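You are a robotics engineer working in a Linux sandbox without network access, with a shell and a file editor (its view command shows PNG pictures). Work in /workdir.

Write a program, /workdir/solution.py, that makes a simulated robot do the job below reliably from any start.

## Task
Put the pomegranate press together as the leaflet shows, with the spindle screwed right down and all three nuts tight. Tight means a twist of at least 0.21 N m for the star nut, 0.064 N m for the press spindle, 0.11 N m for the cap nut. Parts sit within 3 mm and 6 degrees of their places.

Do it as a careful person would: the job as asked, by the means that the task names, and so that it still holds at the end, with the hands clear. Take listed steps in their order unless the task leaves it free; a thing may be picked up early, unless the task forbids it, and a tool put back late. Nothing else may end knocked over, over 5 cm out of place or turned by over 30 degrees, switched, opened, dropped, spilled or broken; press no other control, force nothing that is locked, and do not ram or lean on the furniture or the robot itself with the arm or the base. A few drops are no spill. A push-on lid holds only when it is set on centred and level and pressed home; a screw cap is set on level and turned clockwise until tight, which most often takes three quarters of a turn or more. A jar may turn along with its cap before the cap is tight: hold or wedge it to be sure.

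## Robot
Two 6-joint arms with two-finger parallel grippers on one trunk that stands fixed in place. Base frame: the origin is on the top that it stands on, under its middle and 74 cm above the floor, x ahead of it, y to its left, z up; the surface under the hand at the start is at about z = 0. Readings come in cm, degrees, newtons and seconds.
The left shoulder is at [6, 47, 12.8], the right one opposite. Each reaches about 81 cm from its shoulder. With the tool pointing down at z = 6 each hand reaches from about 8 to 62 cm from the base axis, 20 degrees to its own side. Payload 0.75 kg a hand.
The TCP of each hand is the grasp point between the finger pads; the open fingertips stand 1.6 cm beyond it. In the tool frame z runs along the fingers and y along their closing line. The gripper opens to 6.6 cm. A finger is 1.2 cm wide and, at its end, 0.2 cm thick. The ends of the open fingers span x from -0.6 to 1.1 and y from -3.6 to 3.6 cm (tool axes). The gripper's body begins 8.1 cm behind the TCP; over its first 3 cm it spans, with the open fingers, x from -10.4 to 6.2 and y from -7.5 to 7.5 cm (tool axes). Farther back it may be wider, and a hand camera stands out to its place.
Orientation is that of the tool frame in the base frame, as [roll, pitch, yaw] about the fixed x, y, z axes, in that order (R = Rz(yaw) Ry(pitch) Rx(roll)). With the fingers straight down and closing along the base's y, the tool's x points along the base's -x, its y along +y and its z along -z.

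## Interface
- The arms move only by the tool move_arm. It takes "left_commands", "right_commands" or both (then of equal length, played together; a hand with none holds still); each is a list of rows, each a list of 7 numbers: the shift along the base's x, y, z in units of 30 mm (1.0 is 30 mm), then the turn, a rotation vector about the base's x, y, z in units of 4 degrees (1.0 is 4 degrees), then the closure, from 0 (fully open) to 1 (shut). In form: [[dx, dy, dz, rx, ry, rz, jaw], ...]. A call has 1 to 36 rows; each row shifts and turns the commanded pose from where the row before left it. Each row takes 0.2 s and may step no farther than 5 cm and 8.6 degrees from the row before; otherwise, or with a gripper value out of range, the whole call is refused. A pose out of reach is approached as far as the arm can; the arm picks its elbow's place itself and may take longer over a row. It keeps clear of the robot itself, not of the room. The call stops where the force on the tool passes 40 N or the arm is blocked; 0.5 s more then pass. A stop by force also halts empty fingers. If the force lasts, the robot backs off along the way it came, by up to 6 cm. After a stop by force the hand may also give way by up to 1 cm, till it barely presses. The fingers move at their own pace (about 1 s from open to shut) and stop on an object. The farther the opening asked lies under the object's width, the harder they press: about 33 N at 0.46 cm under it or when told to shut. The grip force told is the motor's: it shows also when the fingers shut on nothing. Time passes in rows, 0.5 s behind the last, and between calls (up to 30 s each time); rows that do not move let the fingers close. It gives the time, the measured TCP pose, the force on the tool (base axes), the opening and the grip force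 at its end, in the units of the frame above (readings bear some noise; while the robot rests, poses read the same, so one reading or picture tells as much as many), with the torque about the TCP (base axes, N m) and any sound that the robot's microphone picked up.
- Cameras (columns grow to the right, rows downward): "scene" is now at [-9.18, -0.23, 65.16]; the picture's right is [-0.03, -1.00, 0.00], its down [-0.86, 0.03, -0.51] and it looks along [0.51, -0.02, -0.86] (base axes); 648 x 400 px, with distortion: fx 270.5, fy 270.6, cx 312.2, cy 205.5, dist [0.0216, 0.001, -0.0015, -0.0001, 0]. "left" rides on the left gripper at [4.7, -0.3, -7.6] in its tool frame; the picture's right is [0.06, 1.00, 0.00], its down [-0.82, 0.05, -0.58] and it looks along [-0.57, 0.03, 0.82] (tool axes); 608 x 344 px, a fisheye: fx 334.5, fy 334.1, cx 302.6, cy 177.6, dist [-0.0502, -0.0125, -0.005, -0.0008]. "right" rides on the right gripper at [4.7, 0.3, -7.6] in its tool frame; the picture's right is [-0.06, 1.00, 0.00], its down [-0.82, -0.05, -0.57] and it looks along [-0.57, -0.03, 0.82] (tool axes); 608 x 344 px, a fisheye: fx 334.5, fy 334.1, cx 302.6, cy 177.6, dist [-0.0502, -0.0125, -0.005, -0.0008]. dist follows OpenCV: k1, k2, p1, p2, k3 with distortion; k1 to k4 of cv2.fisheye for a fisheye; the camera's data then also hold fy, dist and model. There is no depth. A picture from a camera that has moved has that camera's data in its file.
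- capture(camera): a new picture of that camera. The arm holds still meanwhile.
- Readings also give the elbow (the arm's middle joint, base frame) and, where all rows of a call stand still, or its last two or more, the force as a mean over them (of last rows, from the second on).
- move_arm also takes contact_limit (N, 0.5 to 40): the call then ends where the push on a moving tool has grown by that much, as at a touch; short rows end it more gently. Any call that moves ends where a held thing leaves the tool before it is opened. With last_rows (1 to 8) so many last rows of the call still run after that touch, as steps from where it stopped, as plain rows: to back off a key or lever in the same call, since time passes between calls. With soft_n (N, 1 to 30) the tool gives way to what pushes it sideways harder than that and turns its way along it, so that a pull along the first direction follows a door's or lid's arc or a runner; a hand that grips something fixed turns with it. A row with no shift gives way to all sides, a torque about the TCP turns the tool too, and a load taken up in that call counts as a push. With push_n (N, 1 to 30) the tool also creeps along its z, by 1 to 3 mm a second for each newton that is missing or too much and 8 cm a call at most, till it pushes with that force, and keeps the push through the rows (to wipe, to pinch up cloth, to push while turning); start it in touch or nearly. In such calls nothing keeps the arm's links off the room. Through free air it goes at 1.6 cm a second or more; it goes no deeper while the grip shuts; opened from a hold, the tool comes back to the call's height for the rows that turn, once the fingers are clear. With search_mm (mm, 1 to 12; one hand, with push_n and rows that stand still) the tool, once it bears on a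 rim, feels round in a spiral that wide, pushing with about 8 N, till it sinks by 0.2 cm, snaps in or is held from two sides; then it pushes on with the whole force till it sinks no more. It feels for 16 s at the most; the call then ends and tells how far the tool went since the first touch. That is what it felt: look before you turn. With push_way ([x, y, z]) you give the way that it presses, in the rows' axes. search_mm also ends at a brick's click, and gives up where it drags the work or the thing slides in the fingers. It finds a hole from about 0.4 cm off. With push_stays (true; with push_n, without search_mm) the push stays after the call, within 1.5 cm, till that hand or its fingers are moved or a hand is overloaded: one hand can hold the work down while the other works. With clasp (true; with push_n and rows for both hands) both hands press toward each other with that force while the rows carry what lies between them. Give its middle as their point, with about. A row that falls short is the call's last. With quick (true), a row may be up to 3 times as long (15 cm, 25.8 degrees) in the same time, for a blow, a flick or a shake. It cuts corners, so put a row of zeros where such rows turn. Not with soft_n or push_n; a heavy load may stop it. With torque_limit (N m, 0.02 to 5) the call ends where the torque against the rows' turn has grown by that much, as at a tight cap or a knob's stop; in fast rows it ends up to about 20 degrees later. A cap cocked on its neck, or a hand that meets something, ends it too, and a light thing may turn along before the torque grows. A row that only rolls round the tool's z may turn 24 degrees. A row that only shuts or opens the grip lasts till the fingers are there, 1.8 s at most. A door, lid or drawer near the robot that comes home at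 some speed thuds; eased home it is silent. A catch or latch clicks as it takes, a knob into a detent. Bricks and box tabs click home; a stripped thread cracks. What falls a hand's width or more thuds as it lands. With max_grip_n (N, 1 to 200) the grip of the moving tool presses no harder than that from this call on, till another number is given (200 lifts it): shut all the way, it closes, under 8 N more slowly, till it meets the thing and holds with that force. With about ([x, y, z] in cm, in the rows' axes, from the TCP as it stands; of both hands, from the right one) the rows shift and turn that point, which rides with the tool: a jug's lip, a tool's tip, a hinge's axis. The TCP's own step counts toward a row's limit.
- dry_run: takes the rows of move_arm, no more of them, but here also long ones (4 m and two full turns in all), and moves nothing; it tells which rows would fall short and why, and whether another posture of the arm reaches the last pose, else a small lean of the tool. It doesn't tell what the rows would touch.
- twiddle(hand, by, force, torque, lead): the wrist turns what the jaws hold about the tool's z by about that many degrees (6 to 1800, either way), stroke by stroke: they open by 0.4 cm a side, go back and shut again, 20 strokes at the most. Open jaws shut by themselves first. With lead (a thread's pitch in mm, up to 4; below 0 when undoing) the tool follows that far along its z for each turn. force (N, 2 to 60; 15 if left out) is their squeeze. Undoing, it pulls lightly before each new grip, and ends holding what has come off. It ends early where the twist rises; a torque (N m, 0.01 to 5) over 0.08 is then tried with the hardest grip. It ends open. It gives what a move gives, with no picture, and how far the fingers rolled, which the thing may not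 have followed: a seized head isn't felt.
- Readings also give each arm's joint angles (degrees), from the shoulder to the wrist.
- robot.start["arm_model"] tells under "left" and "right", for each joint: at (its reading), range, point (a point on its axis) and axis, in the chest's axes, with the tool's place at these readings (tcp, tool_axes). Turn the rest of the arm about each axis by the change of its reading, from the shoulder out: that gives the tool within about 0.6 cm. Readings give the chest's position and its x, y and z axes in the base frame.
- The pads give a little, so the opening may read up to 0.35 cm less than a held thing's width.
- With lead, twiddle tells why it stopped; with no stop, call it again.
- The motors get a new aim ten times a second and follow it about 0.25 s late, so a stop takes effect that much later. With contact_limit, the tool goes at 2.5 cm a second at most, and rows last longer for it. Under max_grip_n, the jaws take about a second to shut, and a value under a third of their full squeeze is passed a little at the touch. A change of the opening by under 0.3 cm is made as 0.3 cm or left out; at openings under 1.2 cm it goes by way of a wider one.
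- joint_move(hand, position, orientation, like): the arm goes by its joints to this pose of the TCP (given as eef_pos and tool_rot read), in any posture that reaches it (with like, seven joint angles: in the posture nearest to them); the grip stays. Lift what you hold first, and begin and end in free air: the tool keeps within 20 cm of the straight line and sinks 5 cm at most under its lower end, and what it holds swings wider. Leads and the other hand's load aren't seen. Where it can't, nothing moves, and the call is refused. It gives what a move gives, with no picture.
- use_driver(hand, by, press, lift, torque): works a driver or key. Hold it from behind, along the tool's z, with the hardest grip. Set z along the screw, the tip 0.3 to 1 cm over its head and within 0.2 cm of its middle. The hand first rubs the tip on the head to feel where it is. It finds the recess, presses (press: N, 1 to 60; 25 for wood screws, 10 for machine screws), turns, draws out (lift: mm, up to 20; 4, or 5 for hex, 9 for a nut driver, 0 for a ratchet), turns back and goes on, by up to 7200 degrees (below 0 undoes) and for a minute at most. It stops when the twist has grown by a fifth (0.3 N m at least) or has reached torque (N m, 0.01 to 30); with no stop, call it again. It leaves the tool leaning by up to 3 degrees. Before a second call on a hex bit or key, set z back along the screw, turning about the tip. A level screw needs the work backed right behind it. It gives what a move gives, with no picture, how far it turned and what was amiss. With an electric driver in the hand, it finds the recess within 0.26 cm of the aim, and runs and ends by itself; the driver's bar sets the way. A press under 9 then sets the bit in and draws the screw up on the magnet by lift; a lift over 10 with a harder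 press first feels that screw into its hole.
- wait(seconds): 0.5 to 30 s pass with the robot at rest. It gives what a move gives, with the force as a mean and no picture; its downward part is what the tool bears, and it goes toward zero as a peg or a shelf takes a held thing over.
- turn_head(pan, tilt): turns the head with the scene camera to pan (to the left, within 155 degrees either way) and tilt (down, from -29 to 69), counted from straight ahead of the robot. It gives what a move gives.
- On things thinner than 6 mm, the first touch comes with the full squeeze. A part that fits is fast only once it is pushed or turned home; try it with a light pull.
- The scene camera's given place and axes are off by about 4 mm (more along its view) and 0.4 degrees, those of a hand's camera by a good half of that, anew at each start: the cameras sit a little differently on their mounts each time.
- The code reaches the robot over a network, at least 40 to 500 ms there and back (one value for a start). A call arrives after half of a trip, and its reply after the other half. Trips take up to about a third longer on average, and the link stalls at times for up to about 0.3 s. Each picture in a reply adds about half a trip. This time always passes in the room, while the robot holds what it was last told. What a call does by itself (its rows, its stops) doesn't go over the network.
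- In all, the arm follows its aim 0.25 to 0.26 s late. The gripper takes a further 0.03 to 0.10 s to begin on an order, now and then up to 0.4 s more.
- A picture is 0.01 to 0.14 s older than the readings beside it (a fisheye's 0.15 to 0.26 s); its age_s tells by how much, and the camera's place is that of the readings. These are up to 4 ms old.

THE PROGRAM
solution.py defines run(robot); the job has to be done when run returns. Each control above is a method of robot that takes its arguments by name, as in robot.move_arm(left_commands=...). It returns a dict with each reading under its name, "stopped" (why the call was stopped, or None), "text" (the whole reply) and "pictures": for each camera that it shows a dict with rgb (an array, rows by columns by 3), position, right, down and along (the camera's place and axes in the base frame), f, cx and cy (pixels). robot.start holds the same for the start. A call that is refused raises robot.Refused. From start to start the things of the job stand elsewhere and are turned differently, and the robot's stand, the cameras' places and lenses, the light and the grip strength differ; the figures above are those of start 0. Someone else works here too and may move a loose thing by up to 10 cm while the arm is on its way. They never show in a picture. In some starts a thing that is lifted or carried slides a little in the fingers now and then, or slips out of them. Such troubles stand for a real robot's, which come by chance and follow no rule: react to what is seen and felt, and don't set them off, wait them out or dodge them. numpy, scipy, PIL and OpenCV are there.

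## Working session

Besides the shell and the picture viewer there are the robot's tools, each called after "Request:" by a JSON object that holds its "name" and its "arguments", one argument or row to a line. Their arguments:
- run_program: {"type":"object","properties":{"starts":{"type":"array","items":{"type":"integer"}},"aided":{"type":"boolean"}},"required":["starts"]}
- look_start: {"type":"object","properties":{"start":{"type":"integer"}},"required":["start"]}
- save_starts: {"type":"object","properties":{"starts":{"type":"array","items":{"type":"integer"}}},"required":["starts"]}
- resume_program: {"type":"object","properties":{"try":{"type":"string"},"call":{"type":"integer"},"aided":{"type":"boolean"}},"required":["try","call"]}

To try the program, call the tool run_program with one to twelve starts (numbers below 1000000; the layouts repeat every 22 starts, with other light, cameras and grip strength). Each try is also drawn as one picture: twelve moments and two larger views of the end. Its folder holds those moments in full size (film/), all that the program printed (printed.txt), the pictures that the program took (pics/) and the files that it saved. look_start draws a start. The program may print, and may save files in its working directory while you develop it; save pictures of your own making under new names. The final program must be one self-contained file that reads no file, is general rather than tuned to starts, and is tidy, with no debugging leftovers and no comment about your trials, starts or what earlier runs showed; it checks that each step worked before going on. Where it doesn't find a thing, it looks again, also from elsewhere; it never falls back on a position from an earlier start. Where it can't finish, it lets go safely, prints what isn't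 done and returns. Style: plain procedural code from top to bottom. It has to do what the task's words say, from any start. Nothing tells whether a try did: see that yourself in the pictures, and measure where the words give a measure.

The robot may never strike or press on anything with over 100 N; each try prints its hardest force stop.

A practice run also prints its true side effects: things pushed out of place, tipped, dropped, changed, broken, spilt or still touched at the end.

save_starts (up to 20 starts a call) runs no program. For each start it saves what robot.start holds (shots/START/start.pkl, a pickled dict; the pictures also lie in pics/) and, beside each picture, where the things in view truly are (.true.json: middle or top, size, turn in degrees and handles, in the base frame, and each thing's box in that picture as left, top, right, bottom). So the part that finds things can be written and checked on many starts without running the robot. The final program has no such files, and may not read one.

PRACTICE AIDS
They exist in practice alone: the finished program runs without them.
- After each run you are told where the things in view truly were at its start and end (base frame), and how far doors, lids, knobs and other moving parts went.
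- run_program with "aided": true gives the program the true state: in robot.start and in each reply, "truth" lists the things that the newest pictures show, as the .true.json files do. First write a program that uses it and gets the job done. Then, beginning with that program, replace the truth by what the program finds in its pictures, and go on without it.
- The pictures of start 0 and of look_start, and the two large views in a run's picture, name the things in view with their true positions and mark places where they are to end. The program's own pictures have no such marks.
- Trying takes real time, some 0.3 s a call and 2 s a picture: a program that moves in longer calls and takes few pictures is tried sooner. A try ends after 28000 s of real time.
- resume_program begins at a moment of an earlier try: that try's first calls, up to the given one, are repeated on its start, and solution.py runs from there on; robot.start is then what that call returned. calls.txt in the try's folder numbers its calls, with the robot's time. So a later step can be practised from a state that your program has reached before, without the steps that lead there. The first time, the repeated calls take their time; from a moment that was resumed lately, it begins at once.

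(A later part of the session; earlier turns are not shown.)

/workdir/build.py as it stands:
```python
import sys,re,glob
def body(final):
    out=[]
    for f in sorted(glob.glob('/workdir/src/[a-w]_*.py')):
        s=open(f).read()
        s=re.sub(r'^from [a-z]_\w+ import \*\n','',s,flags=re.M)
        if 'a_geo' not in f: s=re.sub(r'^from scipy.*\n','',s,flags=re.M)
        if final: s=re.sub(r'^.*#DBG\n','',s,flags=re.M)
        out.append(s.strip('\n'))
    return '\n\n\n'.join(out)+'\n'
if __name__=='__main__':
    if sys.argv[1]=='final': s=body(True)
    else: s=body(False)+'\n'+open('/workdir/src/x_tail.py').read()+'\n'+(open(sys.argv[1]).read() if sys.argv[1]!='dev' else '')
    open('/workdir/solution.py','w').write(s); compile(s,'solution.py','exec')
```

Request:
{"name": "resume_program", "arguments": {
  "try": "074_start1039",
  "call": 309
}}

```text
start 1039: the program ran to its end; ended at 999 s after 101 calls; force stops 0; side effects: press tube0 is still touched; picture: runs/082_start1039/film.png
truly, at the start (base frame, cm): press base middle [32.3, -15.6, 9.5], turned 8.0 degrees; juice cup middle [12.0, -28.1, 2.0], turned -65.0 degrees; seed catcher middle [33.6, -52.2, 1.0], turned 165.0 degrees; juice pan middle [42.4, 5.0, 0.8], turned -100.0 degrees; drain disc middle [23.9, 9.7, 0.6], turned 6.0 degrees; press basket middle [28.2, -0.4, 2.8], turned 2.0 degrees; press plunger middle [10.0, -0.2, 2.9], turned -65.0 degrees; spacer tube middle [61.6, -23.1, 5.3], turned -110.0 degrees; spacer tube middle [59.8, -27.8, 5.3], turned -110.0 degrees; crossbar middle [30.6, -36.8, 0.9], turned -87.0 degrees; washer middle [56.1, -37.9, 1.7], turned -110.0 degrees; washer middle [54.5, -42.2, 1.7], turned -110.0 degrees; hand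 grip middle [21.4, -43.4, 0.6], turned -119.0 degrees; star nut middle [46.6, -29.8, 0.9], turned 105.0 degrees; star nut middle [37.5, -30.4, 0.9], turned 103.0 degrees; press spindle middle [53.0, -31.6, 1.3], turned 144.0 degrees
truly, at the end (base frame, cm): press base middle [29.9, -16.0, 9.5], turned 2.0 degrees; juice cup middle [30.2, -21.0, 3.4], turned -20.0 degrees; seed catcher middle [30.2, -21.2, 4.7], turned 40.0 degrees; juice pan middle [30.0, -14.1, 7.0], turned 2.0 degrees; press basket middle [30.0, -12.7, 9.4], turned 63.0 degrees; press plunger middle [30.1, -12.7, 10.7], turned 25.0 degrees; spacer tube middle [43.1, -12.8, 0.8], turned 166.0 degrees; spacer tube middle [59.0, -27.7, 5.3], turned -108.0 degrees; crossbar middle [30.6, -36.8, 0.9], turned -87.0 degrees; hand grip middle [21.4, -43.4, 0.6], turned -119.0 degrees; star nut middle [46.6, -29.8, 0.9], turned 105.0 degrees; star nut middle [37.5, -30.4, 0.9], turned 103.0 degrees; leaflet middle [62.3, 3.7, 13.3], turned -91.0 degrees; peg holder middle [57.5, -32.4, 1.5], turned -107.0 degrees; glazed scallop middle [27.4, 47.2, 1.4], turned 90.0 degrees; tasting pick middle [45.3, 48.4, 4.3], turned -90.0 degrees
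[] ['Trouble: the fingers did not close on the tube 1.', 'Trouble: the tube 1 is not where it was seen.', 'Trouble: there is no room to take the tube 1.', 'CRASH ng, spec, spec.force)']
```

```bash
cd /workdir && tail -n 70 runs/082_start1039/printed.txt | cut -c1-260
```

```text
[] ['Trouble: the fingers did not close on the tube 1.', 'Trouble: the tube 1 is not where it was seen.', 'Trouble: there is no room to take the tube 1.', 'CRASH ng, spec, spec.force)']
```

View /workdir/runs/082_start1039/film.png

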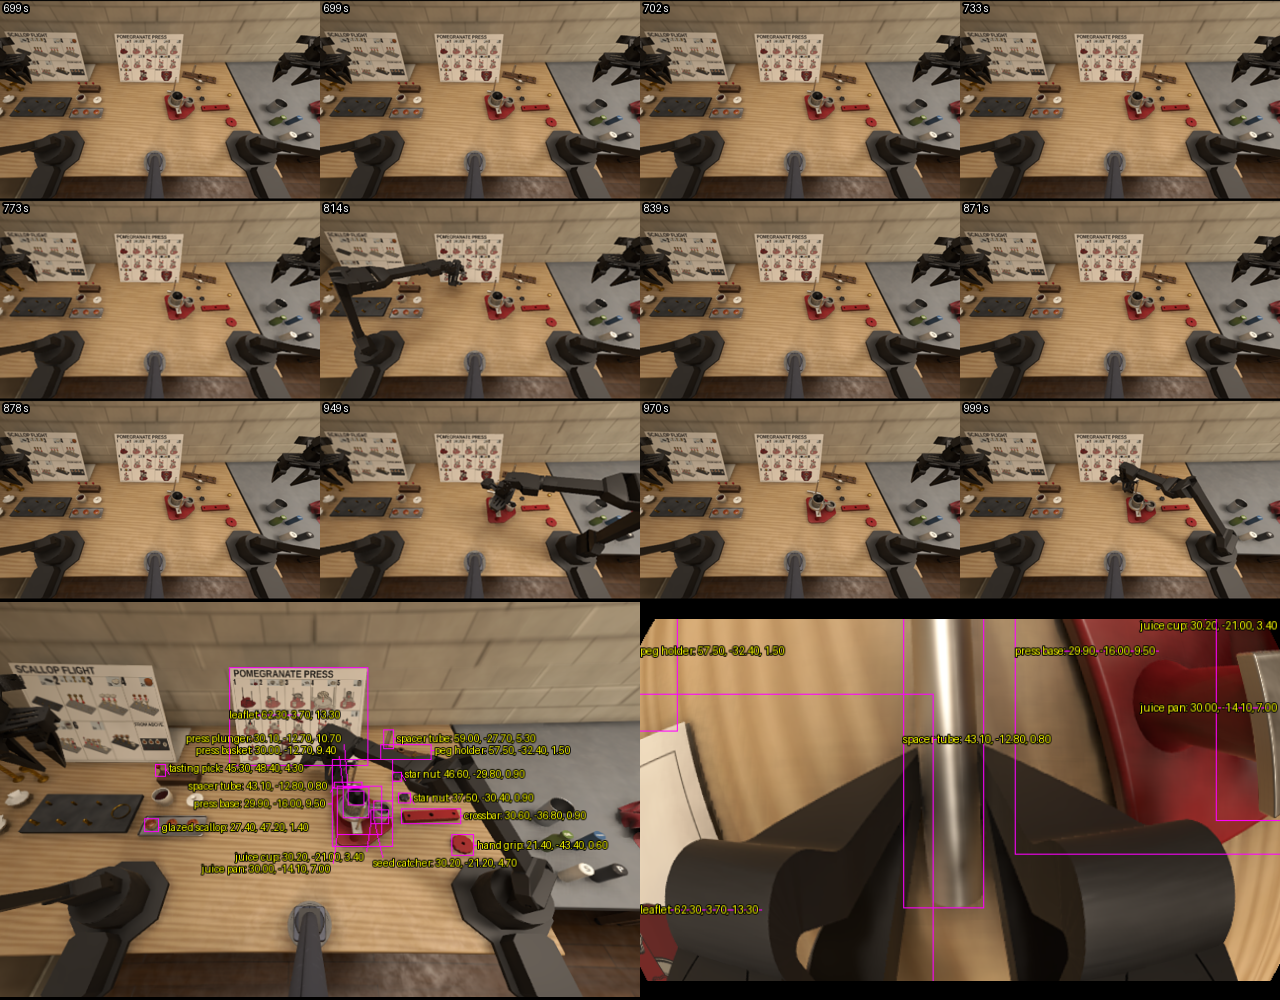

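```bash
cd /workdir && ls runs/082_start1039 | head -20; f=$(ls runs/082_start1039/*.txt runs/082_start1039/*/*.txt 2>/dev/null | grep -v "calls\|printed" | head -1); echo $f; tail -n 75 $f | cut -c1-230
```

```text
calls.txt
data.pkl
film
film.png
fits
log.txt
pics
printed.txt
shots
solution.py
state_t49.pkl
state_t58.pkl
state_t87.pkl
runs/082_start1039/log.txt
  survey {'star 2': 0.64, 'star 1': 0.6, 'cap': 0.44, 'grip': 0.65} ['tube 1']
  survey {'star 2': 0.64, 'star 1': 0.6, 'cap': 0.44, 'grip': 0.65} ['tube 1']
  sweep ['tube 1'] {'tube 1': 0.28}
  survey {'star 2': 0.64, 'star 1': 0.62, 'cap': 0.44, 'grip': 0.65} []
  examined 0.17 [51.48  9.45  2.24] 102 [(0.12, 100), (0.17, 102), (0.11, 75), (0.11, 69), (0.12, 92), (0.1, 75), (0.08, 89), (0.04, 85)]
  grasp -9
  calibrated left [3.41 2.34 4.44 3.34 4.28] [ 0.86  0.02  0.08 -2.2   2.28 -0.78 -0.85 -0.19  0.33  0.69 -0.06 -0.46]
  handover left 1.78 (1.6, array([15.28,  2.44]))
  look 0.22 0.21 [-0.41 -2.53  0.07] 10
  look 0.31 0.17 [0.25 0.34 0.04] 2
  look 0.18 0.66 [0.04 0.23 0.13] 2
  at grasp [-0.28  0.02 -0.13] [-0.07  0.08 -0.1   0.21 -0.02 -0.11]
Trouble: the fingers did not close on the tube 1.
  ? call 49 shot 16 t 827.0 est [49.83  3.3   3.4 ] []
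  survey {'star 2': 0.63, 'star 1': 0.61, 'tube 1': 0.43, 'cap': 0.44, 'grip': 0.65} []
  examined 0.36 [53.57 13.08  1.03] 89 [(0.11, 104), (0.16, 100), (0.11, 99), (0.16, 74), (0.34, 91), (0.36, 89), (0.21, 80), (0.26, 92)]
Trouble: the tube 1 is not where it was seen.
  ? call 58 shot 19 t 857.7 est [49.83  3.3   3.4 ] []
  survey {'star 2': 0.65, 'star 1': 0.6, 'cap': 0.44, 'grip': 0.65} ['tube 1']
  survey {'star 2': 0.64, 'star 1': 0.6, 'cap': 0.45, 'grip': 0.65} ['tube 1']
  sweep ['tube 1'] {'tube 1': 0.25}
  survey {'star 2': 0.64, 'star 1': 0.61, 'cap': 0.44, 'grip': 0.65} []
  examined 0.36 [ 42.29 -13.39   0.64] 90 [(0.36, 90), (0.16, 112), (0.15, 103), (0.16, 92), (0.34, 91), (0.34, 90), (0.27, 90), (0.27, 100)]
  grasp -9
  handover right -9 None
  dragged -6.8 [-4.  1.  0.] [ 31.79 -12.64   7.1 ] [ 29.48 -12.22   7.73] 0.3 [ 29.93 -13.1    1.04] -5.6542853456986535
Trouble: there is no room to take the tube 1.
  ? call 87 shot 27 t 961.1 est [ 41.15 -17.8    0.8 ] []
  survey {'star 2': 0.63, 'star 1': 0.6, 'cap': 0.45, 'grip': 0.66, 'tube 1': 0.7} []
  grasp -9
  handover right 1.53 (1.6, array([ 14.5 , -16.55]))
  look 0.33 1.0 [ 0.54 -0.2   0.  ] 0
  look 0.28 1.0 [ 0.    0.12 -0.01] -180
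  look 0.24 1.0 [-0.05 -0.02  0.04] 0
  at grasp [ 0.08 -0.03  0.05] [ 0.08 -0.08 -0.06 -0.18 -0.09 -0.16]
CRASH ng, spec, spec.force)
    ~~~~~~~~^^^^^^^^^^^^^^^^^^^^^^^^^^^^^^^^^^^
  File "solution.py", line 2000, in close_on
    set_gap(job, arm, 0, force)
    ~~~~~~~^^^^^^^^^^^^^^^^^^^^
  File "solution.py", line 1077, in set_gap
    send(job, arm, [arm.aim] * 2, max_grip_n=force)
    ~~~~^^^^^^^^^^^^^^^^^^^^^^^^^^^^^^^^^^^^^^^^^^^
  File "solution.py", line 948, in send
    return play(job, arm, rows, **options)
  File "solution.py", line 933, in play
    reply = command(job, "move_arm", **{arm.side + "_commands": rows[k:k + 36]}, **options)
  File "solution.py", line 885, in command
    job.reply = getattr(job.robot, name)(**arguments)
                ~~~~~~~~~~~~~~~~~~~~~~~~^^^^^^^^^^^^^
  File "solution.py", line 2931, in call
    if s.last.get('time',0)>CAP[0]: raise SystemError('dev time cap')
                                    ^^^^^^^^^^^^^^^^^^^^^^^^^^^^^^^^^
SystemError: dev time cap
```

```bash
cd /workdir && cat both.sh; python build.py final && awk 'length>120' solution.py | wc -l; python lint.py | grep -v shadows; grep -c "DBG\|debug_\|pickle\|open(" solution.py; wc -l solution.py; cp solution.py old/final_083.py; cp -r src old/src_083; (timeout 230 sh both.sh ghost.py 2>&1 | tail -30 | cut -c1-200); python build.py final; cmp solution.py old/final_083.py && echo same
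```

```text
(OMP_NUM_THREADS=1 python $1 'range(0,11)' $2 > v/a.txt 2>&1 & OMP_NUM_THREADS=1 python $1 'range(11,22)' $2 > v/b.txt 2>&1; wait); cat v/a.txt v/b.txt
0
0
2872 solution.py
0 20 1398 ['pan -9 l1.58(0.2 ', 'plunger -9 l2.0(1.6 ', 'spindle -9 r2.09(1.1 ', 'grip -9 r1.52(5.6 ']
1 24 1342 ['pan -0.58 l1.74(0.2 ', 'disc -9 l2.41(5.4 ', 'washer 1 0.27 r0.27(1.6 ']
2 13 1256 ['grip -9 r1.43(5.6 ']
3 13 1234 ['plunger -9 l2.0(1.6 ']
4 13 1231 ['pan -9 l1.64(0.2 ']
5 25 1319 ['pan -0.6 l1.65(0.2 ', 'spindle 0.09 r2.04(1.1 ', 'grip -9 r1.74(5.6 ']
6 13 1271 ['pan -9 l1.68(0.2 ']
7 14 1312 ["DRAG cup [' -6.8 [-2.  0.  0.']-1.6", 'disc -9 l2.41(5.4 ', 'grip -9 r1.4(5.6 ']
8 14 1357 ['disc -9 l2.41(5.4 ', 'basket -9 l3.0(0.2 ', 'plunger -9 l2.0(1.6 ']
9 15 1287 ['pan -9 l1.67(0.2 ', 'spindle -9 r2.23(1.1 ']
10 13 1318 ['pan -9 l1.69(0.2 ', 'disc -9 l2.41(5.4 ']
11 15 1283 ['pan -9 l1.69(0.2 ', 'grip -9 r1.43(5.6 ']
12 20 1393 ["DRAG cup [' -6.8 [-6. -3.  0.']-1.5", 'pan -9 l1.64(0.2 ', 'spindle -9 r2.1(1.1 ', 'grip -9 r1.43(5.6 ']
13 23 1465 ["DRAG cup [' -6.8 [-2. -2.  0.']-1.6", 'pan -9 l1.74(0.2 ', 'disc -9 l2.41(5.4 ', 'plunger -9 l2.0(1.6 ', 'spindle -9 r2.19(2.6 ']
14 25 1341 ['pan -0.79 l1.69(0.2 ', 'spindle 0.14 r2.29(1.1 ', 'grip -9 r1.63(5.6 ']
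15 20 1452 ["DRAG cup [' -6.8 [-3. -3.  0.']-1.6", 'pan -9 l1.66(0.2 ', 'disc -9 l2.41(5.4 ', 'plunger -9 l2.0(1.6 ', 'cap -9 r1.43(2.2 ']
16 30 1456 ["DRAG cup [' -6.8 [-3. -5.  0.']-1.5", 'pan -9 l1.7(0.2 ', 'disc -9 l2.41(5.4 ', 'plunger -9 l2.0(1.6 ', 'spindle -9 r0.36(1.1 ']
17 14 1318 ['pan -0.58 l1.69(0.2 ', 'disc -9 l2.41(5.4 ']
18 15 1389 ["DRAG cup [' -6.8 [-1. -4.  0.']-1.5", 'pan -9 l1.69(0.2 ', 'disc -9 l2.41(5.4 ', 'grip -9 r1.42(5.6 ']
19 12 1319 ['pan -9 l1.68(0.2 ', 'disc -9 l2.41(5.4 ']
20 18 1429 ["DRAG cup [' 6.8 [-4. -8.  0.']-0.4", 'pan -9 l1.66(0.2 ', 'disc -9 l2.41(5.4 ', 'spindle -9 r2.29(2.6 ']
21 12 1289 ['disc -9 l2.41(5.4 ', 'cap -9 r1.12(2.2 ']
same
```

Request:
{"name": "run_program", "arguments": {
  "starts": [1046,1047,1048,1049,1050,1051,1052,1053,1054,1055,1056,1057]
}}

```text
start 1046: the program ran to its end; ended at 2709 s after 1069 calls; force stops 0; side effects: none; picture: runs/083_start1046/film.png
truly, at the start (base frame, cm): press base middle [35.9, -8.5, 9.5], turned -85.0 degrees; juice cup middle [58.2, -19.0, 2.0], turned -173.0 degrees; seed catcher middle [13.0, -18.2, 1.0], turned 0.0 degrees; juice pan middle [37.0, 11.5, 0.8], turned -88.0 degrees; drain disc middle [16.5, -8.1, 0.6], turned 33.0 degrees; press basket middle [23.4, 11.3, 2.8], turned 51.0 degrees; press plunger middle [6.5, 13.4, 2.9], turned -10.0 degrees; spacer tube middle [41.9, -25.1, 5.3], turned -89.0 degrees; spacer tube middle [42.0, -30.1, 5.3], turned -89.0 degrees; crossbar middle [28.8, -34.1, 0.9], turned -101.0 degrees; washer middle [42.1, -40.9, 1.7], turned -89.0 degrees; washer middle [42.2, -45.5, 1.7], turned -89.0 degrees; hand grip middle [18.9, -39.5, 0.6], turned 97.0 degrees; star nut middle [35.6,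 -23.3, 0.9], turned 94.0 degrees; star nut middle [35.6, -36.0, 0.9], turned 97.0 degrees; press spindle middle [44.6, -34.9, 2.1], turned 152.0 degrees
truly, at the end (base frame, cm): press base middle [32.9, -11.2, 9.5], turned -60.0 degrees; juice cup middle [28.6, -13.7, 3.4], turned -177.0 degrees; seed catcher middle [28.8, -13.7, 4.7], turned 60.0 degrees; juice pan middle [34.4, -10.2, 7.0], turned -60.0 degrees; press basket middle [35.8, -9.5, 9.4], turned -91.0 degrees; press plunger middle [35.8, -9.4, 10.7], turned -103.0 degrees; spacer tube middle [39.2, -15.4, 11.2], turned -66.0 degrees; spacer tube middle [32.4, -3.6, 11.2], turned 23.0 degrees; crossbar middle [35.8, -9.4, 16.7], turned 120.0 degrees; washer middle [32.4, -3.6, 17.6], turned 59.0 degrees; washer middle [39.2, -15.4, 17.6], turned -137.0 degrees; hand grip middle [35.8, -9.4, 20.4], turned -177.0 degrees; star nut middle [39.2, -15.3, 18.6], turned -178.0 degrees; star nut middle [32.4, -3.6, 18.6], turned -70.0 degrees; press spindle middle [35.8, -9.4, 17.9], turned -90.0 degrees; cap nut middle [35.8, -9.4, 21.9], turned 94.0 degrees
Trouble: the pan is not where it was seen.
Trouble: the basket slipped out of the fingers.
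Trouble: the tube 2 is not where it was seen.
Trouble: the tube 2 is not where it was seen.
The press is put together.

start 1047: the program ran to its end; ended at 2195 s after 1023 calls; force stops 0; side effects: none; picture: runs/083_start1047/film.png
truly, at the start (base frame, cm): press base middle [33.2, -10.1, 9.5], turned -78.0 degrees; juice cup middle [19.3, -26.6, 2.0], turned -102.0 degrees; seed catcher middle [18.0, -18.4, 1.0], turned -105.0 degrees; juice pan middle [42.3, 12.9, 0.8], turned -88.0 degrees; drain disc middle [23.8, 17.0, 0.6], turned 157.0 degrees; press basket middle [12.3, 12.9, 2.8], turned -156.0 degrees; press plunger middle [34.2, 26.7, 2.9], turned -176.0 degrees; spacer tube middle [47.3, -25.2, 5.3], turned -91.0 degrees; spacer tube middle [47.2, -30.2, 5.3], turned -91.0 degrees; crossbar middle [34.5, -31.5, 0.9], turned -90.0 degrees; washer middle [47.0, -41.0, 1.7], turned -91.0 degrees; hand grip middle [24.1, -47.9, 0.6], turned 167.0 degrees; star nut middle [39.2, -25.4, 0.9], turned 94.0 degrees; star nut middle [40.4, -31.1, 0.9], turned -15.0 degrees; press spindle middle [60.7, -38.1, 1.3], turned 119.0 degrees; cap nut middle [37.7, -47.7, 0.9], turned 36.0 degrees
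truly, at the end (base frame, cm): press base middle [32.3, -11.9, 9.5], turned -68.0 degrees; juice cup middle [27.6, -13.7, 3.4], turned -47.0 degrees; seed catcher middle [27.7, -13.7, 4.7], turned 26.0 degrees; juice pan middle [33.9, -11.3, 7.0], turned -68.0 degrees; press basket middle [35.3, -10.7, 9.4], turned -73.0 degrees; press plunger middle [35.3, -10.7, 10.7], turned -19.0 degrees; spacer tube middle [32.9, -4.4, 11.2], turned 74.0 degrees; spacer tube middle [38.0, -16.9, 11.2], turned 141.0 degrees; crossbar middle [35.5, -10.7, 16.7], turned -68.0 degrees; hand grip middle [35.5, -10.7, 20.4], turned -66.0 degrees; star nut middle [37.9, -16.9, 18.6], turned -7.0 degrees; star nut middle [32.9, -4.3, 18.6], turned -162.0 degrees; press spindle middle [35.5, -10.7, 17.9], turned 21.0 degrees; cap nut middle [35.5, -10.7, 21.9], turned -166.0 degrees; oil cruet middle [21.0, -61.0, 3.8], turned -90.0 degrees; glazed scallop middle [27.4, 52.2, 1.4], turned 90.0 degrees
Trouble: the bar slipped out of the fingers.
The press is put together.

start 1048: the program ran to its end; ended at 2062 s after 929 calls; force stops 0; side effects: none; picture: runs/083_start1048/film.png
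truly, at the start (base frame, cm): press base middle [29.3, -16.6, 9.5], turned -95.0 degrees; juice cup middle [59.6, -45.9, 2.0], turned 108.0 degrees; seed catcher middle [16.8, -32.3, 1.0], turned 19.0 degrees; juice pan middle [41.8, 6.8, 0.8], turned 68.0 degrees; drain disc middle [14.4, -9.8, 0.6], turned -43.0 degrees; press basket middle [26.3, 2.6, 2.8], turned -103.0 degrees; press plunger middle [25.7, 17.9, 2.9], turned 34.0 degrees; spacer tube middle [46.5, -29.5, 5.3], turned -90.0 degrees; spacer tube middle [46.5, -34.5, 5.3], turned -90.0 degrees; crossbar middle [30.1, -36.2, 0.9], turned -76.0 degrees; washer middle [46.5, -45.3, 1.7], turned -90.0 degrees; washer middle [46.5, -49.9, 1.7], turned -90.0 degrees; hand grip middle [20.6, -46.7, 0.6], turned -101.0 degrees; star nut middle [45.7, -12.8, 0.9], turned -16.0 degrees; star nut middle [45.9, -23.8, 0.9], turned -144.0 degrees; press spindle middle [52.3, -35.4, 1.3], turned 46.0 degrees
truly, at the end (base frame, cm): press base middle [29.3, -16.6, 9.5], turned -95.0 degrees; juice cup middle [24.3, -16.2, 3.4], turned 161.0 degrees; seed catcher middle [24.3, -16.2, 4.7], turned -66.0 degrees; juice pan middle [31.2, -16.8, 7.0], turned -95.0 degrees; drain disc middle [32.7, -16.9, 7.2], turned -20.0 degrees; press basket middle [32.6, -16.9, 9.4], turned 27.0 degrees; press plunger middle [32.6, -17.0, 10.7], turned -108.0 degrees; spacer tube middle [33.2, -10.2, 11.2], turned -94.0 degrees; spacer tube middle [32.0, -23.7, 11.2], turned -34.0 degrees; crossbar middle [32.7, -16.9, 16.7], turned 85.0 degrees; washer middle [32.1, -23.7, 17.6], turned 79.0 degrees; hand grip middle [32.7, -16.9, 20.4], turned 12.0 degrees; star nut middle [32.1, -23.6, 18.6], turned 104.0 degrees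; star nut middle [33.3, -10.1, 18.6], turned -11.0 degrees; press spindle middle [32.7, -16.9, 17.9], turned -79.0 degrees; cap nut middle [32.7, -16.9, 21.9], turned -69.0 degrees
Trouble: the star 1 is not where it was seen.
The press is put together.

start 1049: the program ran to its end; ended at 2427 s after 1048 calls; force stops 0; side effects: none; picture: runs/083_start1049/film.png
truly, at the start (base frame, cm): press base middle [27.9, -6.2, 9.5], turned -103.0 degrees; juice cup middle [42.6, -3.3, 2.0], turned -5.0 degrees; seed catcher middle [19.3, -25.4, 1.0], turned -88.0 degrees; juice pan middle [36.7, 18.0, 0.8], turned 66.0 degrees; drain disc middle [18.8, 18.1, 0.6], turned -51.0 degrees; press basket middle [12.0, 7.5, 2.8], turned -173.0 degrees; press plunger middle [19.3, 30.7, 2.9], turned 76.0 degrees; spacer tube middle [41.5, -24.5, 5.3], turned -90.0 degrees; spacer tube middle [41.5, -29.5, 5.3], turned -90.0 degrees; crossbar middle [52.4, -28.7, 0.9], turned -81.0 degrees; washer middle [41.5, -40.3, 1.7], turned -90.0 degrees; washer middle [41.5, -44.9, 1.7], turned -90.0 degrees; hand grip middle [23.6, -49.8, 0.6], turned -51.0 degrees; star nut middle [30.5, -28.8, 0.9], turned 112.0 degrees; star nut middle [33.0, -35.0, 0.9], turned -15.0 degrees; press spindle middle [41.5, -35.0, 4.9], turned -90.0 degrees
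truly, at the end (base frame, cm): press base middle [26.2, -9.4, 9.5], turned -101.0 degrees; juice cup middle [21.3, -8.3, 3.4], turned 91.0 degrees; seed catcher middle [21.4, -8.3, 4.7], turned 50.0 degrees; juice pan middle [28.1, -9.7, 7.0], turned -102.0 degrees; press basket middle [29.7, -10.0, 9.4], turned 157.0 degrees; press plunger middle [29.7, -10.1, 10.7], turned 167.0 degrees; spacer tube middle [30.9, -3.4, 11.2], turned 56.0 degrees; spacer tube middle [28.3, -16.7, 11.2], turned 11.0 degrees; crossbar middle [29.5, -10.1, 16.7], turned -102.0 degrees; hand grip middle [29.5, -10.1, 20.4], turned 68.0 degrees; star nut middle [28.2, -16.7, 18.6], turned -141.0 degrees; star nut middle [30.9, -3.4, 18.6], turned -27.0 degrees; cap nut middle [29.5, -10.1, 21.9], turned -85.0 degrees; tasting pick middle [40.3, 53.4, 4.3], turned -90.0 degrees; tasting pick middle [40.3, 48.9, 4.3], turned -90.0 degrees; glazed scallop middle [22.4, 52.2, 1.4], turned 90.0 degrees
Trouble: the plunger is not where it was seen.
The press is put together.

start 1050: the program ran to its end; ended at 2775 s after 1199 calls; force stops 0; side effects: none; picture: runs/083_start1050/film.png
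truly, at the start (base frame, cm): press base middle [32.0, -6.1, 9.5], turned -93.0 degrees; juice cup middle [17.9, -15.3, 2.0], turned 14.0 degrees; seed catcher middle [51.1, -45.8, 1.0], turned -8.0 degrees; juice pan middle [34.2, 13.1, 0.8], turned -179.0 degrees; drain disc middle [10.2, 25.2, 0.6], turned -34.0 degrees; press basket middle [17.4, 14.0, 2.8], turned 107.0 degrees; press plunger middle [34.5, 26.9, 2.9], turned 16.0 degrees; spacer tube middle [48.7, -17.5, 5.3], turned -89.0 degrees; spacer tube middle [48.8, -22.5, 5.3], turned -89.0 degrees; crossbar middle [22.7, -31.4, 0.9], turned 58.0 degrees; washer middle [49.0, -33.3, 1.7], turned -89.0 degrees; washer middle [49.0, -37.9, 1.7], turned -89.0 degrees; hand grip middle [23.5, -44.5, 0.6], turned 177.0 degrees; star nut middle [37.2, -33.6, 0.9], turned -5.0 degrees; star nut middle [36.6, -39.2, 0.9], turned -27.0 degrees; press spindle middle [53.0, -29.8, 1.3], turned -44.0 degrees
truly, at the end (base frame, cm): press base middle [29.8, -11.1, 9.5], turned -81.0 degrees; juice cup middle [24.9, -11.9, 3.4], turned 160.0 degrees; seed catcher middle [24.9, -11.8, 4.7], turned -36.0 degrees; juice pan middle [31.7, -10.8, 7.0], turned -81.0 degrees; press basket middle [33.2, -10.5, 9.4], turned 71.0 degrees; press plunger middle [33.2, -10.6, 10.7], turned 114.0 degrees; spacer tube middle [32.1, -3.9, 11.2], turned 76.0 degrees; spacer tube middle [34.3, -17.3, 11.2], turned -89.0 degrees; crossbar middle [33.2, -10.5, 16.7], turned 99.0 degrees; hand grip middle [33.2, -10.6, 20.4], turned -80.0 degrees; star nut middle [32.1, -3.9, 18.6], turned 26.0 degrees; star nut middle [34.2, -17.3, 18.6], turned 31.0 degrees; press spindle middle [33.2, -10.5, 17.9], turned -170.0 degrees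; cap nut middle [33.2, -10.5, 21.9], turned 118.0 degrees; tasting pick middle [40.3, 53.4, 4.3], turned -90.0 degrees; tasting pick middle [40.3, 48.9, 4.3], turned -90.0 degrees
Trouble: the cup is not where it was seen.
Trouble: the catcher is not on its seat.
Trouble: the catcher slipped out of the fingers.
Trouble: there is no room to take the basket.
The press is put together.

start 1051: the program ran to its end; ended at 2334 s after 1006 calls; force stops 0; side effects: none; picture: runs/083_start1051/film.png
truly, at the start (base frame, cm): press base middle [32.1, -15.0, 9.5], turned -90.0 degrees; juice cup middle [55.1, -22.6, 2.0], turned 33.0 degrees; seed catcher middle [45.5, -18.4, 1.0], turned 102.0 degrees; juice pan middle [36.6, 8.6, 0.8], turned 53.0 degrees; drain disc middle [37.7, 29.1, 0.6], turned 152.0 degrees; press basket middle [14.1, -7.4, 2.8], turned 9.0 degrees; press plunger middle [17.8, 7.1, 2.9], turned -91.0 degrees; spacer tube middle [50.7, -30.2, 5.3], turned -96.0 degrees; spacer tube middle [50.2, -35.2, 5.3], turned -96.0 degrees; crossbar middle [34.8, -39.5, 0.9], turned -88.0 degrees; washer middle [49.0, -46.0, 1.7], turned -96.0 degrees; hand grip middle [22.6, -32.5, 0.6], turned -131.0 degrees; star nut middle [41.7, -31.8, 0.9], turned 79.0 degrees; star nut middle [35.7, -27.8, 0.9], turned 95.0 degrees; press spindle middle [49.6, -40.7, 4.9], turned -96.0 degrees; cap nut middle [14.0, -32.7, 0.9], turned -106.0 degrees
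truly, at the end (base frame, cm): press base middle [32.0, -15.0, 9.5], turned -89.0 degrees; juice cup middle [27.0, -15.1, 3.4], turned 106.0 degrees; seed catcher middle [27.2, -15.1, 4.7], turned 136.0 degrees; juice pan middle [33.9, -15.1, 7.0], turned -89.0 degrees; drain disc middle [35.4, -15.0, 7.2], turned -178.0 degrees; press basket middle [35.4, -15.1, 9.4], turned 35.0 degrees; press plunger middle [35.5, -15.0, 10.7], turned 33.0 degrees; spacer tube middle [35.4, -8.2, 11.2], turned 113.0 degrees; spacer tube middle [35.5, -21.8, 11.2], turned 173.0 degrees; crossbar middle [35.5, -14.9, 16.7], turned 91.0 degrees; hand grip middle [35.5, -14.9, 20.4], turned -47.0 degrees; star nut middle [35.4, -8.2, 18.6], turned -87.0 degrees; star nut middle [35.5, -21.8, 18.6], turned 168.0 degrees; press spindle middle [35.5, -14.9, 17.9], turned 43.0 degrees; cap nut middle [35.5, -14.9, 21.9], turned -2.0 degrees; glazed scallop middle [27.4, 47.2, 1.4], turned 90.0 degrees
Trouble: the pan slipped out of the fingers.
Trouble: there is no room to take the star 2.
The press is put together.

start 1052: the program ran to its end; ended at 2505 s after 1068 calls; force stops 0; side effects: none; picture: runs/083_start1052/film.png
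truly, at the start (base frame, cm): press base middle [30.3, -7.0, 9.5], turned -83.0 degrees; juice cup middle [26.2, -24.3, 2.0], turned 99.0 degrees; seed catcher middle [8.5, -16.0, 1.0], turned -143.0 degrees; juice pan middle [45.0, 13.3, 0.8], turned 95.0 degrees; drain disc middle [30.4, 27.5, 0.6], turned 94.0 degrees; press basket middle [24.4, 8.1, 2.8], turned -83.0 degrees; press plunger middle [14.4, 16.0, 2.9], turned 140.0 degrees; spacer tube middle [46.5, -24.5, 5.3], turned -90.0 degrees; spacer tube middle [46.5, -29.5, 5.3], turned -90.0 degrees; crossbar middle [46.7, -6.1, 0.9], turned 115.0 degrees; washer middle [46.5, -40.3, 1.7], turned -90.0 degrees; washer middle [46.5, -44.9, 1.7], turned -90.0 degrees; hand grip middle [20.9, -45.6, 0.6], turned -127.0 degrees; star nut middle [49.5, -18.7, 0.9], turned -129.0 degrees; star nut middle [39.2, -37.9, 0.9], turned 111.0 degrees; press spindle middle [61.0, -32.8, 1.3], turned -10.0 degrees
truly, at the end (base frame, cm): press base middle [28.8, -10.1, 9.5], turned -72.0 degrees; juice cup middle [24.1, -11.7, 3.4], turned -83.0 degrees; seed catcher middle [24.1, -11.8, 4.7], turned -106.0 degrees; juice pan middle [30.6, -9.6, 7.0], turned -72.0 degrees; drain disc middle [32.1, -9.1, 7.2], turned 159.0 degrees; press basket middle [32.2, -9.1, 9.4], turned 94.0 degrees; press plunger middle [32.1, -9.1, 10.7], turned -155.0 degrees; spacer tube middle [30.0, -2.5, 11.2], turned 70.0 degrees; spacer tube middle [34.2, -15.5, 11.2], turned -125.0 degrees; crossbar middle [32.1, -9.1, 16.7], turned 108.0 degrees; hand grip middle [32.1, -9.1, 20.4], turned 7.0 degrees; star nut middle [30.0, -2.6, 18.6], turned 124.0 degrees; star nut middle [34.1, -15.6, 18.6], turned 143.0 degrees; cap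 nut middle [32.1, -9.1, 21.9], turned -122.0 degrees; glazed scallop middle [27.4, 52.2, 1.4], turned 90.0 degrees; oil cruet middle [21.0, -61.0, 3.8], turned -90.0 degrees
Trouble: the cup slipped out of the fingers.
Trouble: the hand does not get to the grip.
The press is put together.

start 1053: the program ran to its end; ended at 2085 s after 918 calls; force stops 0; side effects: none; picture: runs/083_start1053/film.png
truly, at the start (base frame, cm): press base middle [29.3, -9.9, 9.5], turned -1.0 degrees; juice cup middle [43.1, -11.7, 2.0], turned -78.0 degrees; seed catcher middle [22.3, -28.2, 1.0], turned 72.0 degrees; juice pan middle [39.2, 16.8, 0.8], turned -86.0 degrees; drain disc middle [12.7, 15.6, 0.6], turned -31.0 degrees; press basket middle [10.9, -7.5, 2.8], turned -159.0 degrees; press plunger middle [24.4, 20.0, 2.9], turned 120.0 degrees; spacer tube middle [41.5, -24.5, 5.3], turned -90.0 degrees; spacer tube middle [41.5, -29.5, 5.3], turned -90.0 degrees; crossbar middle [29.4, -31.5, 0.9], turned -90.0 degrees; washer middle [41.4, -40.3, 1.7], turned -90.0 degrees; washer middle [41.4, -44.9, 1.7], turned -90.0 degrees; hand grip middle [12.7, -24.1, 0.6], turned -30.0 degrees; star nut middle [41.8, -18.4, 0.9], turned -174.0 degrees; star nut middle [34.3, -39.8, 0.9], turned -92.0 degrees; press spindle middle [47.6, -29.8, 1.3], turned -119.0 degrees
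truly, at the end (base frame, cm): press base middle [29.2, -9.8, 9.5], turned -2.0 degrees; juice cup middle [29.1, -14.8, 3.4], turned 54.0 degrees; seed catcher middle [29.0, -14.7, 4.7], turned 25.0 degrees; juice pan middle [29.3, -7.9, 7.0], turned -2.0 degrees; drain disc middle [29.4, -6.4, 7.2], turned -21.0 degrees; press basket middle [29.3, -6.4, 9.4], turned 170.0 degrees; press plunger middle [29.3, -6.5, 10.7], turned 117.0 degrees; spacer tube middle [22.5, -6.2, 11.2], turned 43.0 degrees; crossbar middle [29.3, -6.5, 16.7], turned 178.0 degrees; hand grip middle [29.3, -6.5, 20.4], turned -115.0 degrees; star nut middle [22.5, -6.2, 18.6], turned 135.0 degrees; star nut middle [36.1, -6.7, 18.6], turned -75.0 degrees; cap nut middle [29.3, -6.5, 21.9], turned -166.0 degrees; tasting pick middle [40.3, 53.4, 4.3], turned -90.0 degrees; tasting pick middle [40.3, 48.9, 4.3], turned -90.0 degrees; glazed scallop middle [22.4, 52.2, 1.4], turned 90.0 degrees
The press is put together.

start 1054: the program ran to its end; ended at 2272 s after 999 calls; force stops 0; side effects: none; picture: runs/083_start1054/film.png
truly, at the start (base frame, cm): press base middle [39.1, -8.9, 9.5], turned -1.0 degrees; juice cup middle [17.7, -17.0, 2.0], turned -96.0 degrees; seed catcher middle [21.6, -42.2, 1.0], turned -157.0 degrees; juice pan middle [41.3, 19.8, 0.8], turned 63.0 degrees; drain disc middle [7.3, 16.6, 0.6], turned -9.0 degrees; press basket middle [23.4, -5.6, 2.8], turned -63.0 degrees; press plunger middle [18.5, 5.3, 2.9], turned 140.0 degrees; spacer tube middle [46.5, -24.5, 5.3], turned -90.0 degrees; spacer tube middle [46.5, -29.5, 5.3], turned -90.0 degrees; crossbar middle [14.9, -31.6, 0.9], turned -18.0 degrees; washer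 middle [46.5, -40.3, 1.7], turned -90.0 degrees; washer middle [46.5, -44.9, 1.7], turned -90.0 degrees; hand grip middle [32.3, -35.9, 0.6], turned 154.0 degrees; star nut middle [29.7, -23.4, 0.9], turned 85.0 degrees; star nut middle [36.2, -26.9, 0.9], turned 79.0 degrees; press spindle middle [60.0, -32.7, 1.3], turned -177.0 degrees
truly, at the end (base frame, cm): press base middle [35.2, -12.4, 9.5], turned -33.0 degrees; juice cup middle [32.5, -16.7, 3.4], turned -24.0 degrees; seed catcher middle [32.5, -16.8, 4.7], turned -55.0 degrees; juice pan middle [36.3, -10.8, 7.0], turned -33.0 degrees; drain disc middle [37.1, -9.6, 7.2], turned 169.0 degrees; press basket middle [37.0, -9.6, 9.4], turned -127.0 degrees; press plunger middle [37.0, -9.6, 10.7], turned -161.0 degrees; spacer tube middle [31.3, -5.8, 11.2], turned 124.0 degrees; spacer tube middle [42.8, -13.3, 11.2], turned 34.0 degrees; crossbar middle [37.0, -9.6, 16.7], turned 147.0 degrees; hand grip middle [37.0, -9.6, 20.4], turned 120.0 degrees; star nut middle [42.8, -13.3, 18.6], turned -123.0 degrees; star nut middle [31.3, -5.9, 18.6], turned 77.0 degrees; press spindle middle [37.0, -9.6, 17.9], turned 118.0 degrees; cap nut middle [37.0, -9.6, 21.9], turned -106.0 degrees; oil cruet middle [21.0, -61.0, 3.8], turned -90.0 degrees
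The press is put together.

start 1055: the program ran to its end; ended at 2150 s after 899 calls; force stops 0; side effects: none; picture: runs/083_start1055/film.png
truly, at the start (base frame, cm): press base middle [29.5, -15.6, 9.5], turned 174.0 degrees; juice cup middle [4.8, -28.5, 2.0], turned -121.0 degrees; seed catcher middle [48.9, -25.0, 1.0], turned 90.0 degrees; juice pan middle [34.3, 6.0, 0.8], turned -178.0 degrees; drain disc middle [25.8, 23.7, 0.6], turned -145.0 degrees; press basket middle [17.7, 0.1, 2.8], turned -67.0 degrees; press plunger middle [11.4, 16.6, 2.9], turned 91.0 degrees; spacer tube middle [41.5, -29.5, 5.3], turned -90.0 degrees; spacer tube middle [41.5, -34.5, 5.3], turned -90.0 degrees; crossbar middle [14.8, -18.8, 0.9], turned 97.0 degrees; washer middle [41.5, -45.3, 1.7], turned -90.0 degrees; hand grip middle [20.3, -36.8, 0.6], turned 120.0 degrees; star nut middle [33.2, -29.4, 0.9], turned 95.0 degrees; star nut middle [32.2, -39.9, 0.9], turned -88.0 degrees; press spindle middle [49.2, -46.8, 1.3], turned 93.0 degrees; cap nut middle [18.5, -43.7, 0.9], turned -71.0 degrees
truly, at the end (base frame, cm): press base middle [29.7, -15.7, 9.5], turned 175.0 degrees; juice cup middle [30.2, -10.7, 3.4], turned -81.0 degrees; seed catcher middle [30.3, -10.7, 4.7], turned -123.0 degrees; juice pan middle [29.7, -17.5, 7.0], turned 175.0 degrees; drain disc middle [29.6, -19.1, 7.2], turned -123.0 degrees; press basket middle [29.6, -19.1, 9.4], turned 138.0 degrees; press plunger middle [29.7, -19.2, 10.7], turned 146.0 degrees; spacer tube middle [36.2, -19.7, 11.2], turned 47.0 degrees; spacer tube middle [22.7, -18.5, 11.2], turned 60.0 degrees; crossbar middle [29.5, -19.0, 16.7], turned -5.0 degrees;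 hand grip middle [29.5, -19.0, 20.4], turned -136.0 degrees; star nut middle [36.2, -19.7, 18.6], turned -42.0 degrees; star nut middle [22.7, -18.5, 18.6], turned -84.0 degrees; cap nut middle [29.5, -19.0, 21.9], turned -4.0 degrees; tasting pick middle [40.3, 48.4, 4.3], turned -90.0 degrees; tasting pick middle [40.3, 43.9, 4.3], turned -90.0 degrees
The press is put together.

start 1056: the program ran to its end; ended at 3398 s after 1072 calls; force stops 0; side effects: none; picture: runs/083_start1056/film.png
truly, at the start (base frame, cm): press base middle [27.1, -10.0, 9.5], turned -90.0 degrees; juice cup middle [42.8, -11.2, 2.0], turned 121.0 degrees; seed catcher middle [11.7, -17.1, 1.0], turned 45.0 degrees; juice pan middle [37.5, 13.5, 0.8], turned 110.0 degrees; drain disc middle [12.8, -6.9, 0.6], turned -10.0 degrees; press basket middle [17.8, 7.4, 2.8], turned 115.0 degrees; press plunger middle [20.3, 29.2, 2.9], turned 85.0 degrees; spacer tube middle [41.4, -24.5, 5.3], turned -90.0 degrees; spacer tube middle [41.4, -29.5, 5.3], turned -90.0 degrees; crossbar middle [44.0, -52.0, 0.9], turned -2.0 degrees; washer middle [41.4, -40.3, 1.7], turned -90.0 degrees; washer middle [41.4, -44.9, 1.7], turned -90.0 degrees; hand grip middle [21.9, -46.6, 0.6], turned -102.0 degrees; star nut middle [40.6, -18.2, 0.9], turned 133.0 degrees; star nut middle [35.2, -32.5, 0.9], turned 90.0 degrees; press spindle middle [45.8, -38.2, 1.3], turned 1.0 degrees
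truly, at the end (base frame, cm): press base middle [27.1, -10.0, 9.5], turned -90.0 degrees; juice cup middle [22.1, -10.0, 3.4], turned -15.0 degrees; seed catcher middle [22.0, -10.0, 4.7], turned -165.0 degrees; juice pan middle [28.9, -10.0, 7.0], turned -90.0 degrees; press basket middle [30.4, -10.0, 9.4], turned 102.0 degrees; press plunger middle [30.5, -10.1, 10.7], turned 68.0 degrees; spacer tube middle [30.5, -3.2, 11.2], turned 68.0 degrees; spacer tube middle [30.4, -16.9, 11.2], turned -60.0 degrees; crossbar middle [30.5, -10.0, 16.7], turned 90.0 degrees; washer middle [30.5, -3.2, 17.7], turned 130.0 degrees; washer middle [30.2, -15.6, 17.7], turned 173.0 degrees; hand grip middle [21.9, -46.6, 0.6], turned -102.0 degrees; star nut middle [40.6, -18.2, 0.9], turned 133.0 degrees; star nut middle [35.2, -32.5, 0.9], turned 90.0 degrees; press spindle middle [45.8, -38.2, 1.3], turned 1.0 degrees; cap nut middle [31.1, -43.6, 0.9], turned 41.0 degrees
Trouble: the washer 2 is not on its seat.
Trouble: the washer 2 is not to be found.
Trouble: the washer 2 is not to be found.
Trouble: the washer 2 is not to be found.
Trouble: the washer 2 is not to be found.
Trouble: the washer 2 is not to be found.
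Trouble: the washer 2 is not to be found.
Trouble: the washer 2 is not to be found.
Trouble: the washer 2 is not where it was seen.
Trouble: the washer 2 is not to be found.
Not fitted: washer 2, star 1, star 2, spindle, grip, cap.

start 1057: the program ran to its end; ended at 2154 s after 937 calls; force stops 0; side effects: none; picture: runs/083_start1057/film.png
truly, at the start (base frame, cm): press base middle [33.1, -11.0, 9.5], turned 97.0 degrees; juice cup middle [8.8, -8.4, 2.0], turned 61.0 degrees; seed catcher middle [20.0, -30.6, 1.0], turned 98.0 degrees; juice pan middle [36.4, 10.0, 0.8], turned 77.0 degrees; drain disc middle [15.7, 22.7, 0.6], turned -62.0 degrees; press basket middle [23.3, 6.8, 2.8], turned -89.0 degrees; press plunger middle [12.9, 3.0, 2.9], turned -100.0 degrees; spacer tube middle [44.8, -27.4, 5.3], turned -85.0 degrees; spacer tube middle [45.2, -32.4, 5.3], turned -85.0 degrees; crossbar middle [29.5, -34.8, 0.9], turned -84.0 degrees; washer middle [46.1, -43.2, 1.7], turned -85.0 degrees; washer middle [46.5, -47.8, 1.7], turned -85.0 degrees; hand grip middle [11.0, -20.4, 0.6], turned 119.0 degrees; star nut middle [37.5, -27.2, 0.9], turned 98.0 degrees; star nut middle [35.3, -33.5, 0.9], turned 95.0 degrees; press spindle middle [50.5, -45.6, 1.4], turned 2.0 degrees
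truly, at the end (base frame, cm): press base middle [33.0, -11.0, 9.5], turned 97.0 degrees; juice cup middle [38.0, -10.3, 3.4], turned 100.0 degrees; seed catcher middle [37.9, -10.2, 4.7], turned 17.0 degrees; juice pan middle [31.2, -11.1, 7.0], turned 97.0 degrees; drain disc middle [29.7, -11.3, 7.2], turned -17.0 degrees; press basket middle [29.6, -11.4, 9.4], turned 86.0 degrees; press plunger middle [29.7, -11.3, 10.7], turned 42.0 degrees; spacer tube middle [30.4, -18.2, 11.2], turned -60.0 degrees; spacer tube middle [28.8, -4.6, 11.2], turned 55.0 degrees; crossbar middle [29.6, -11.3, 16.7], turned -83.0 degrees; hand grip middle [29.6, -11.3, 20.4], turned -134.0 degrees; star nut middle [28.8, -4.6, 18.6], turned -171.0 degrees; star nut middle [30.5, -18.1, 18.6], turned -139.0 degrees; cap nut middle [29.6, -11.3, 21.9], turned 101.0 degrees; tasting pick middle [40.3, 53.4, 4.3], turned -90.0 degrees; tasting pick middle [40.3, 48.9, 4.3], turned -90.0 degrees
Trouble: the disc is not where it was seen.
The press is put together.
```

```bash
cd /workdir && cmp solution.py old/final_083.py && echo "solution.py = tested build"; cmp solution.py runs/083_start1057/solution.py && echo "same as run copy"; ls runs/083_start1056 runs/083_start1056/film; ls runs/083_start1056/pics | wc -l; tail -n 5 runs/083_start1056/calls.txt | cut -c1-200; ls runs | tail -5
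```

```text
solution.py = tested build
same as run copy
runs/083_start1056:
calls.txt
film
film.png
pics
printed.txt
solution.py

runs/083_start1056/film:
00_0s.png
01_126s.png
02_271s.png
03_671s.png
04_1132s.png
05_1507s.png
06_1885s.png
07_2204s.png
08_2457s.png
09_2873s.png
10_3124s.png
11_3398s.png
774
1068 3385.0 s move_arm
1069 3385.4 s capture
1070 3389.6 s move_arm
1071 3389.9 s capture
1072 3398.3 s move_arm
083_start1053
083_start1054
083_start1055
083_start1056
083_start1057
```

View /workdir/runs/083_start1056/film.png

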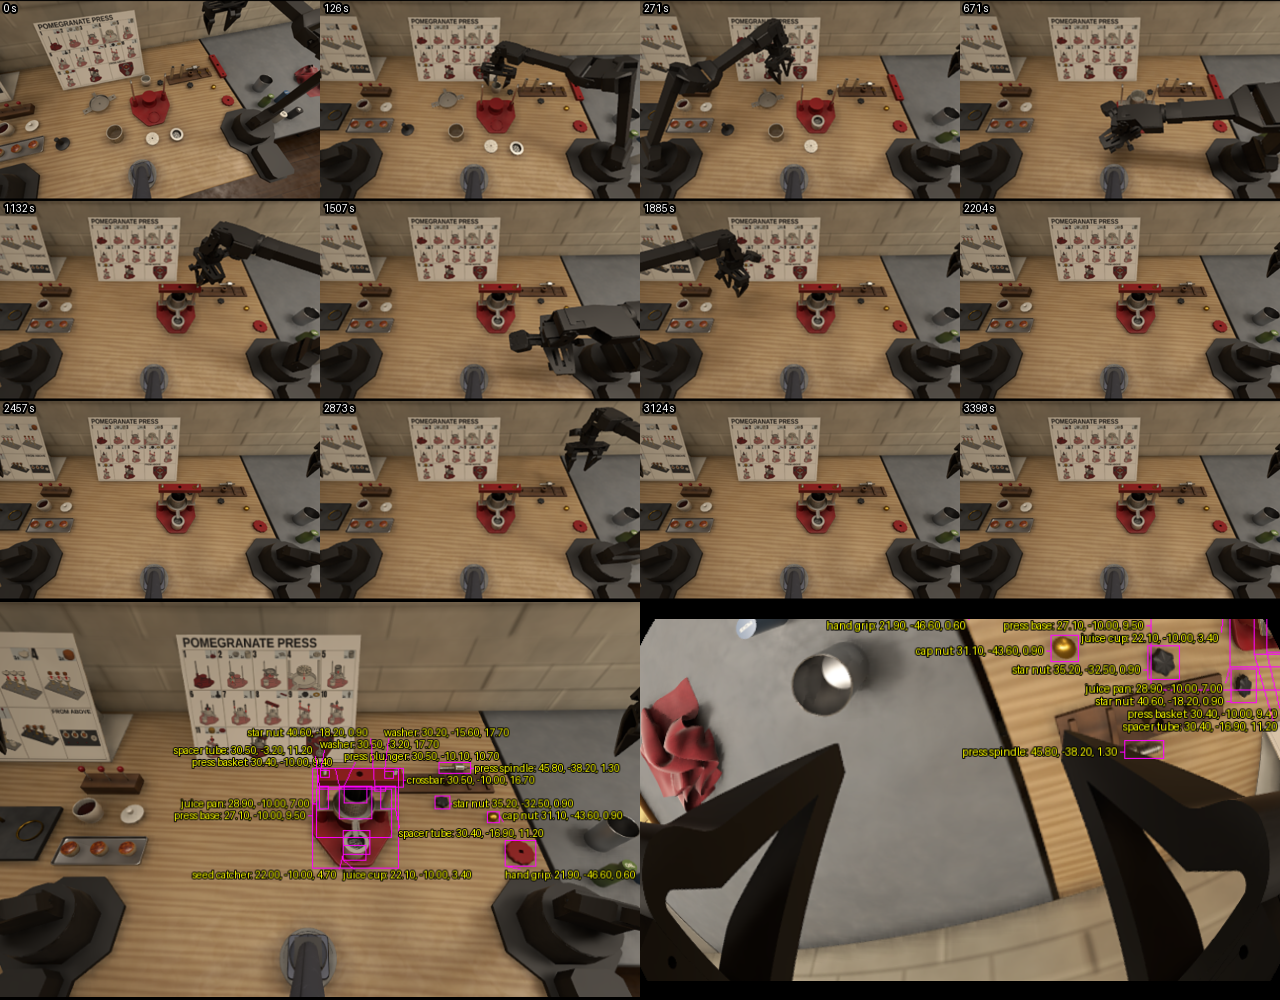

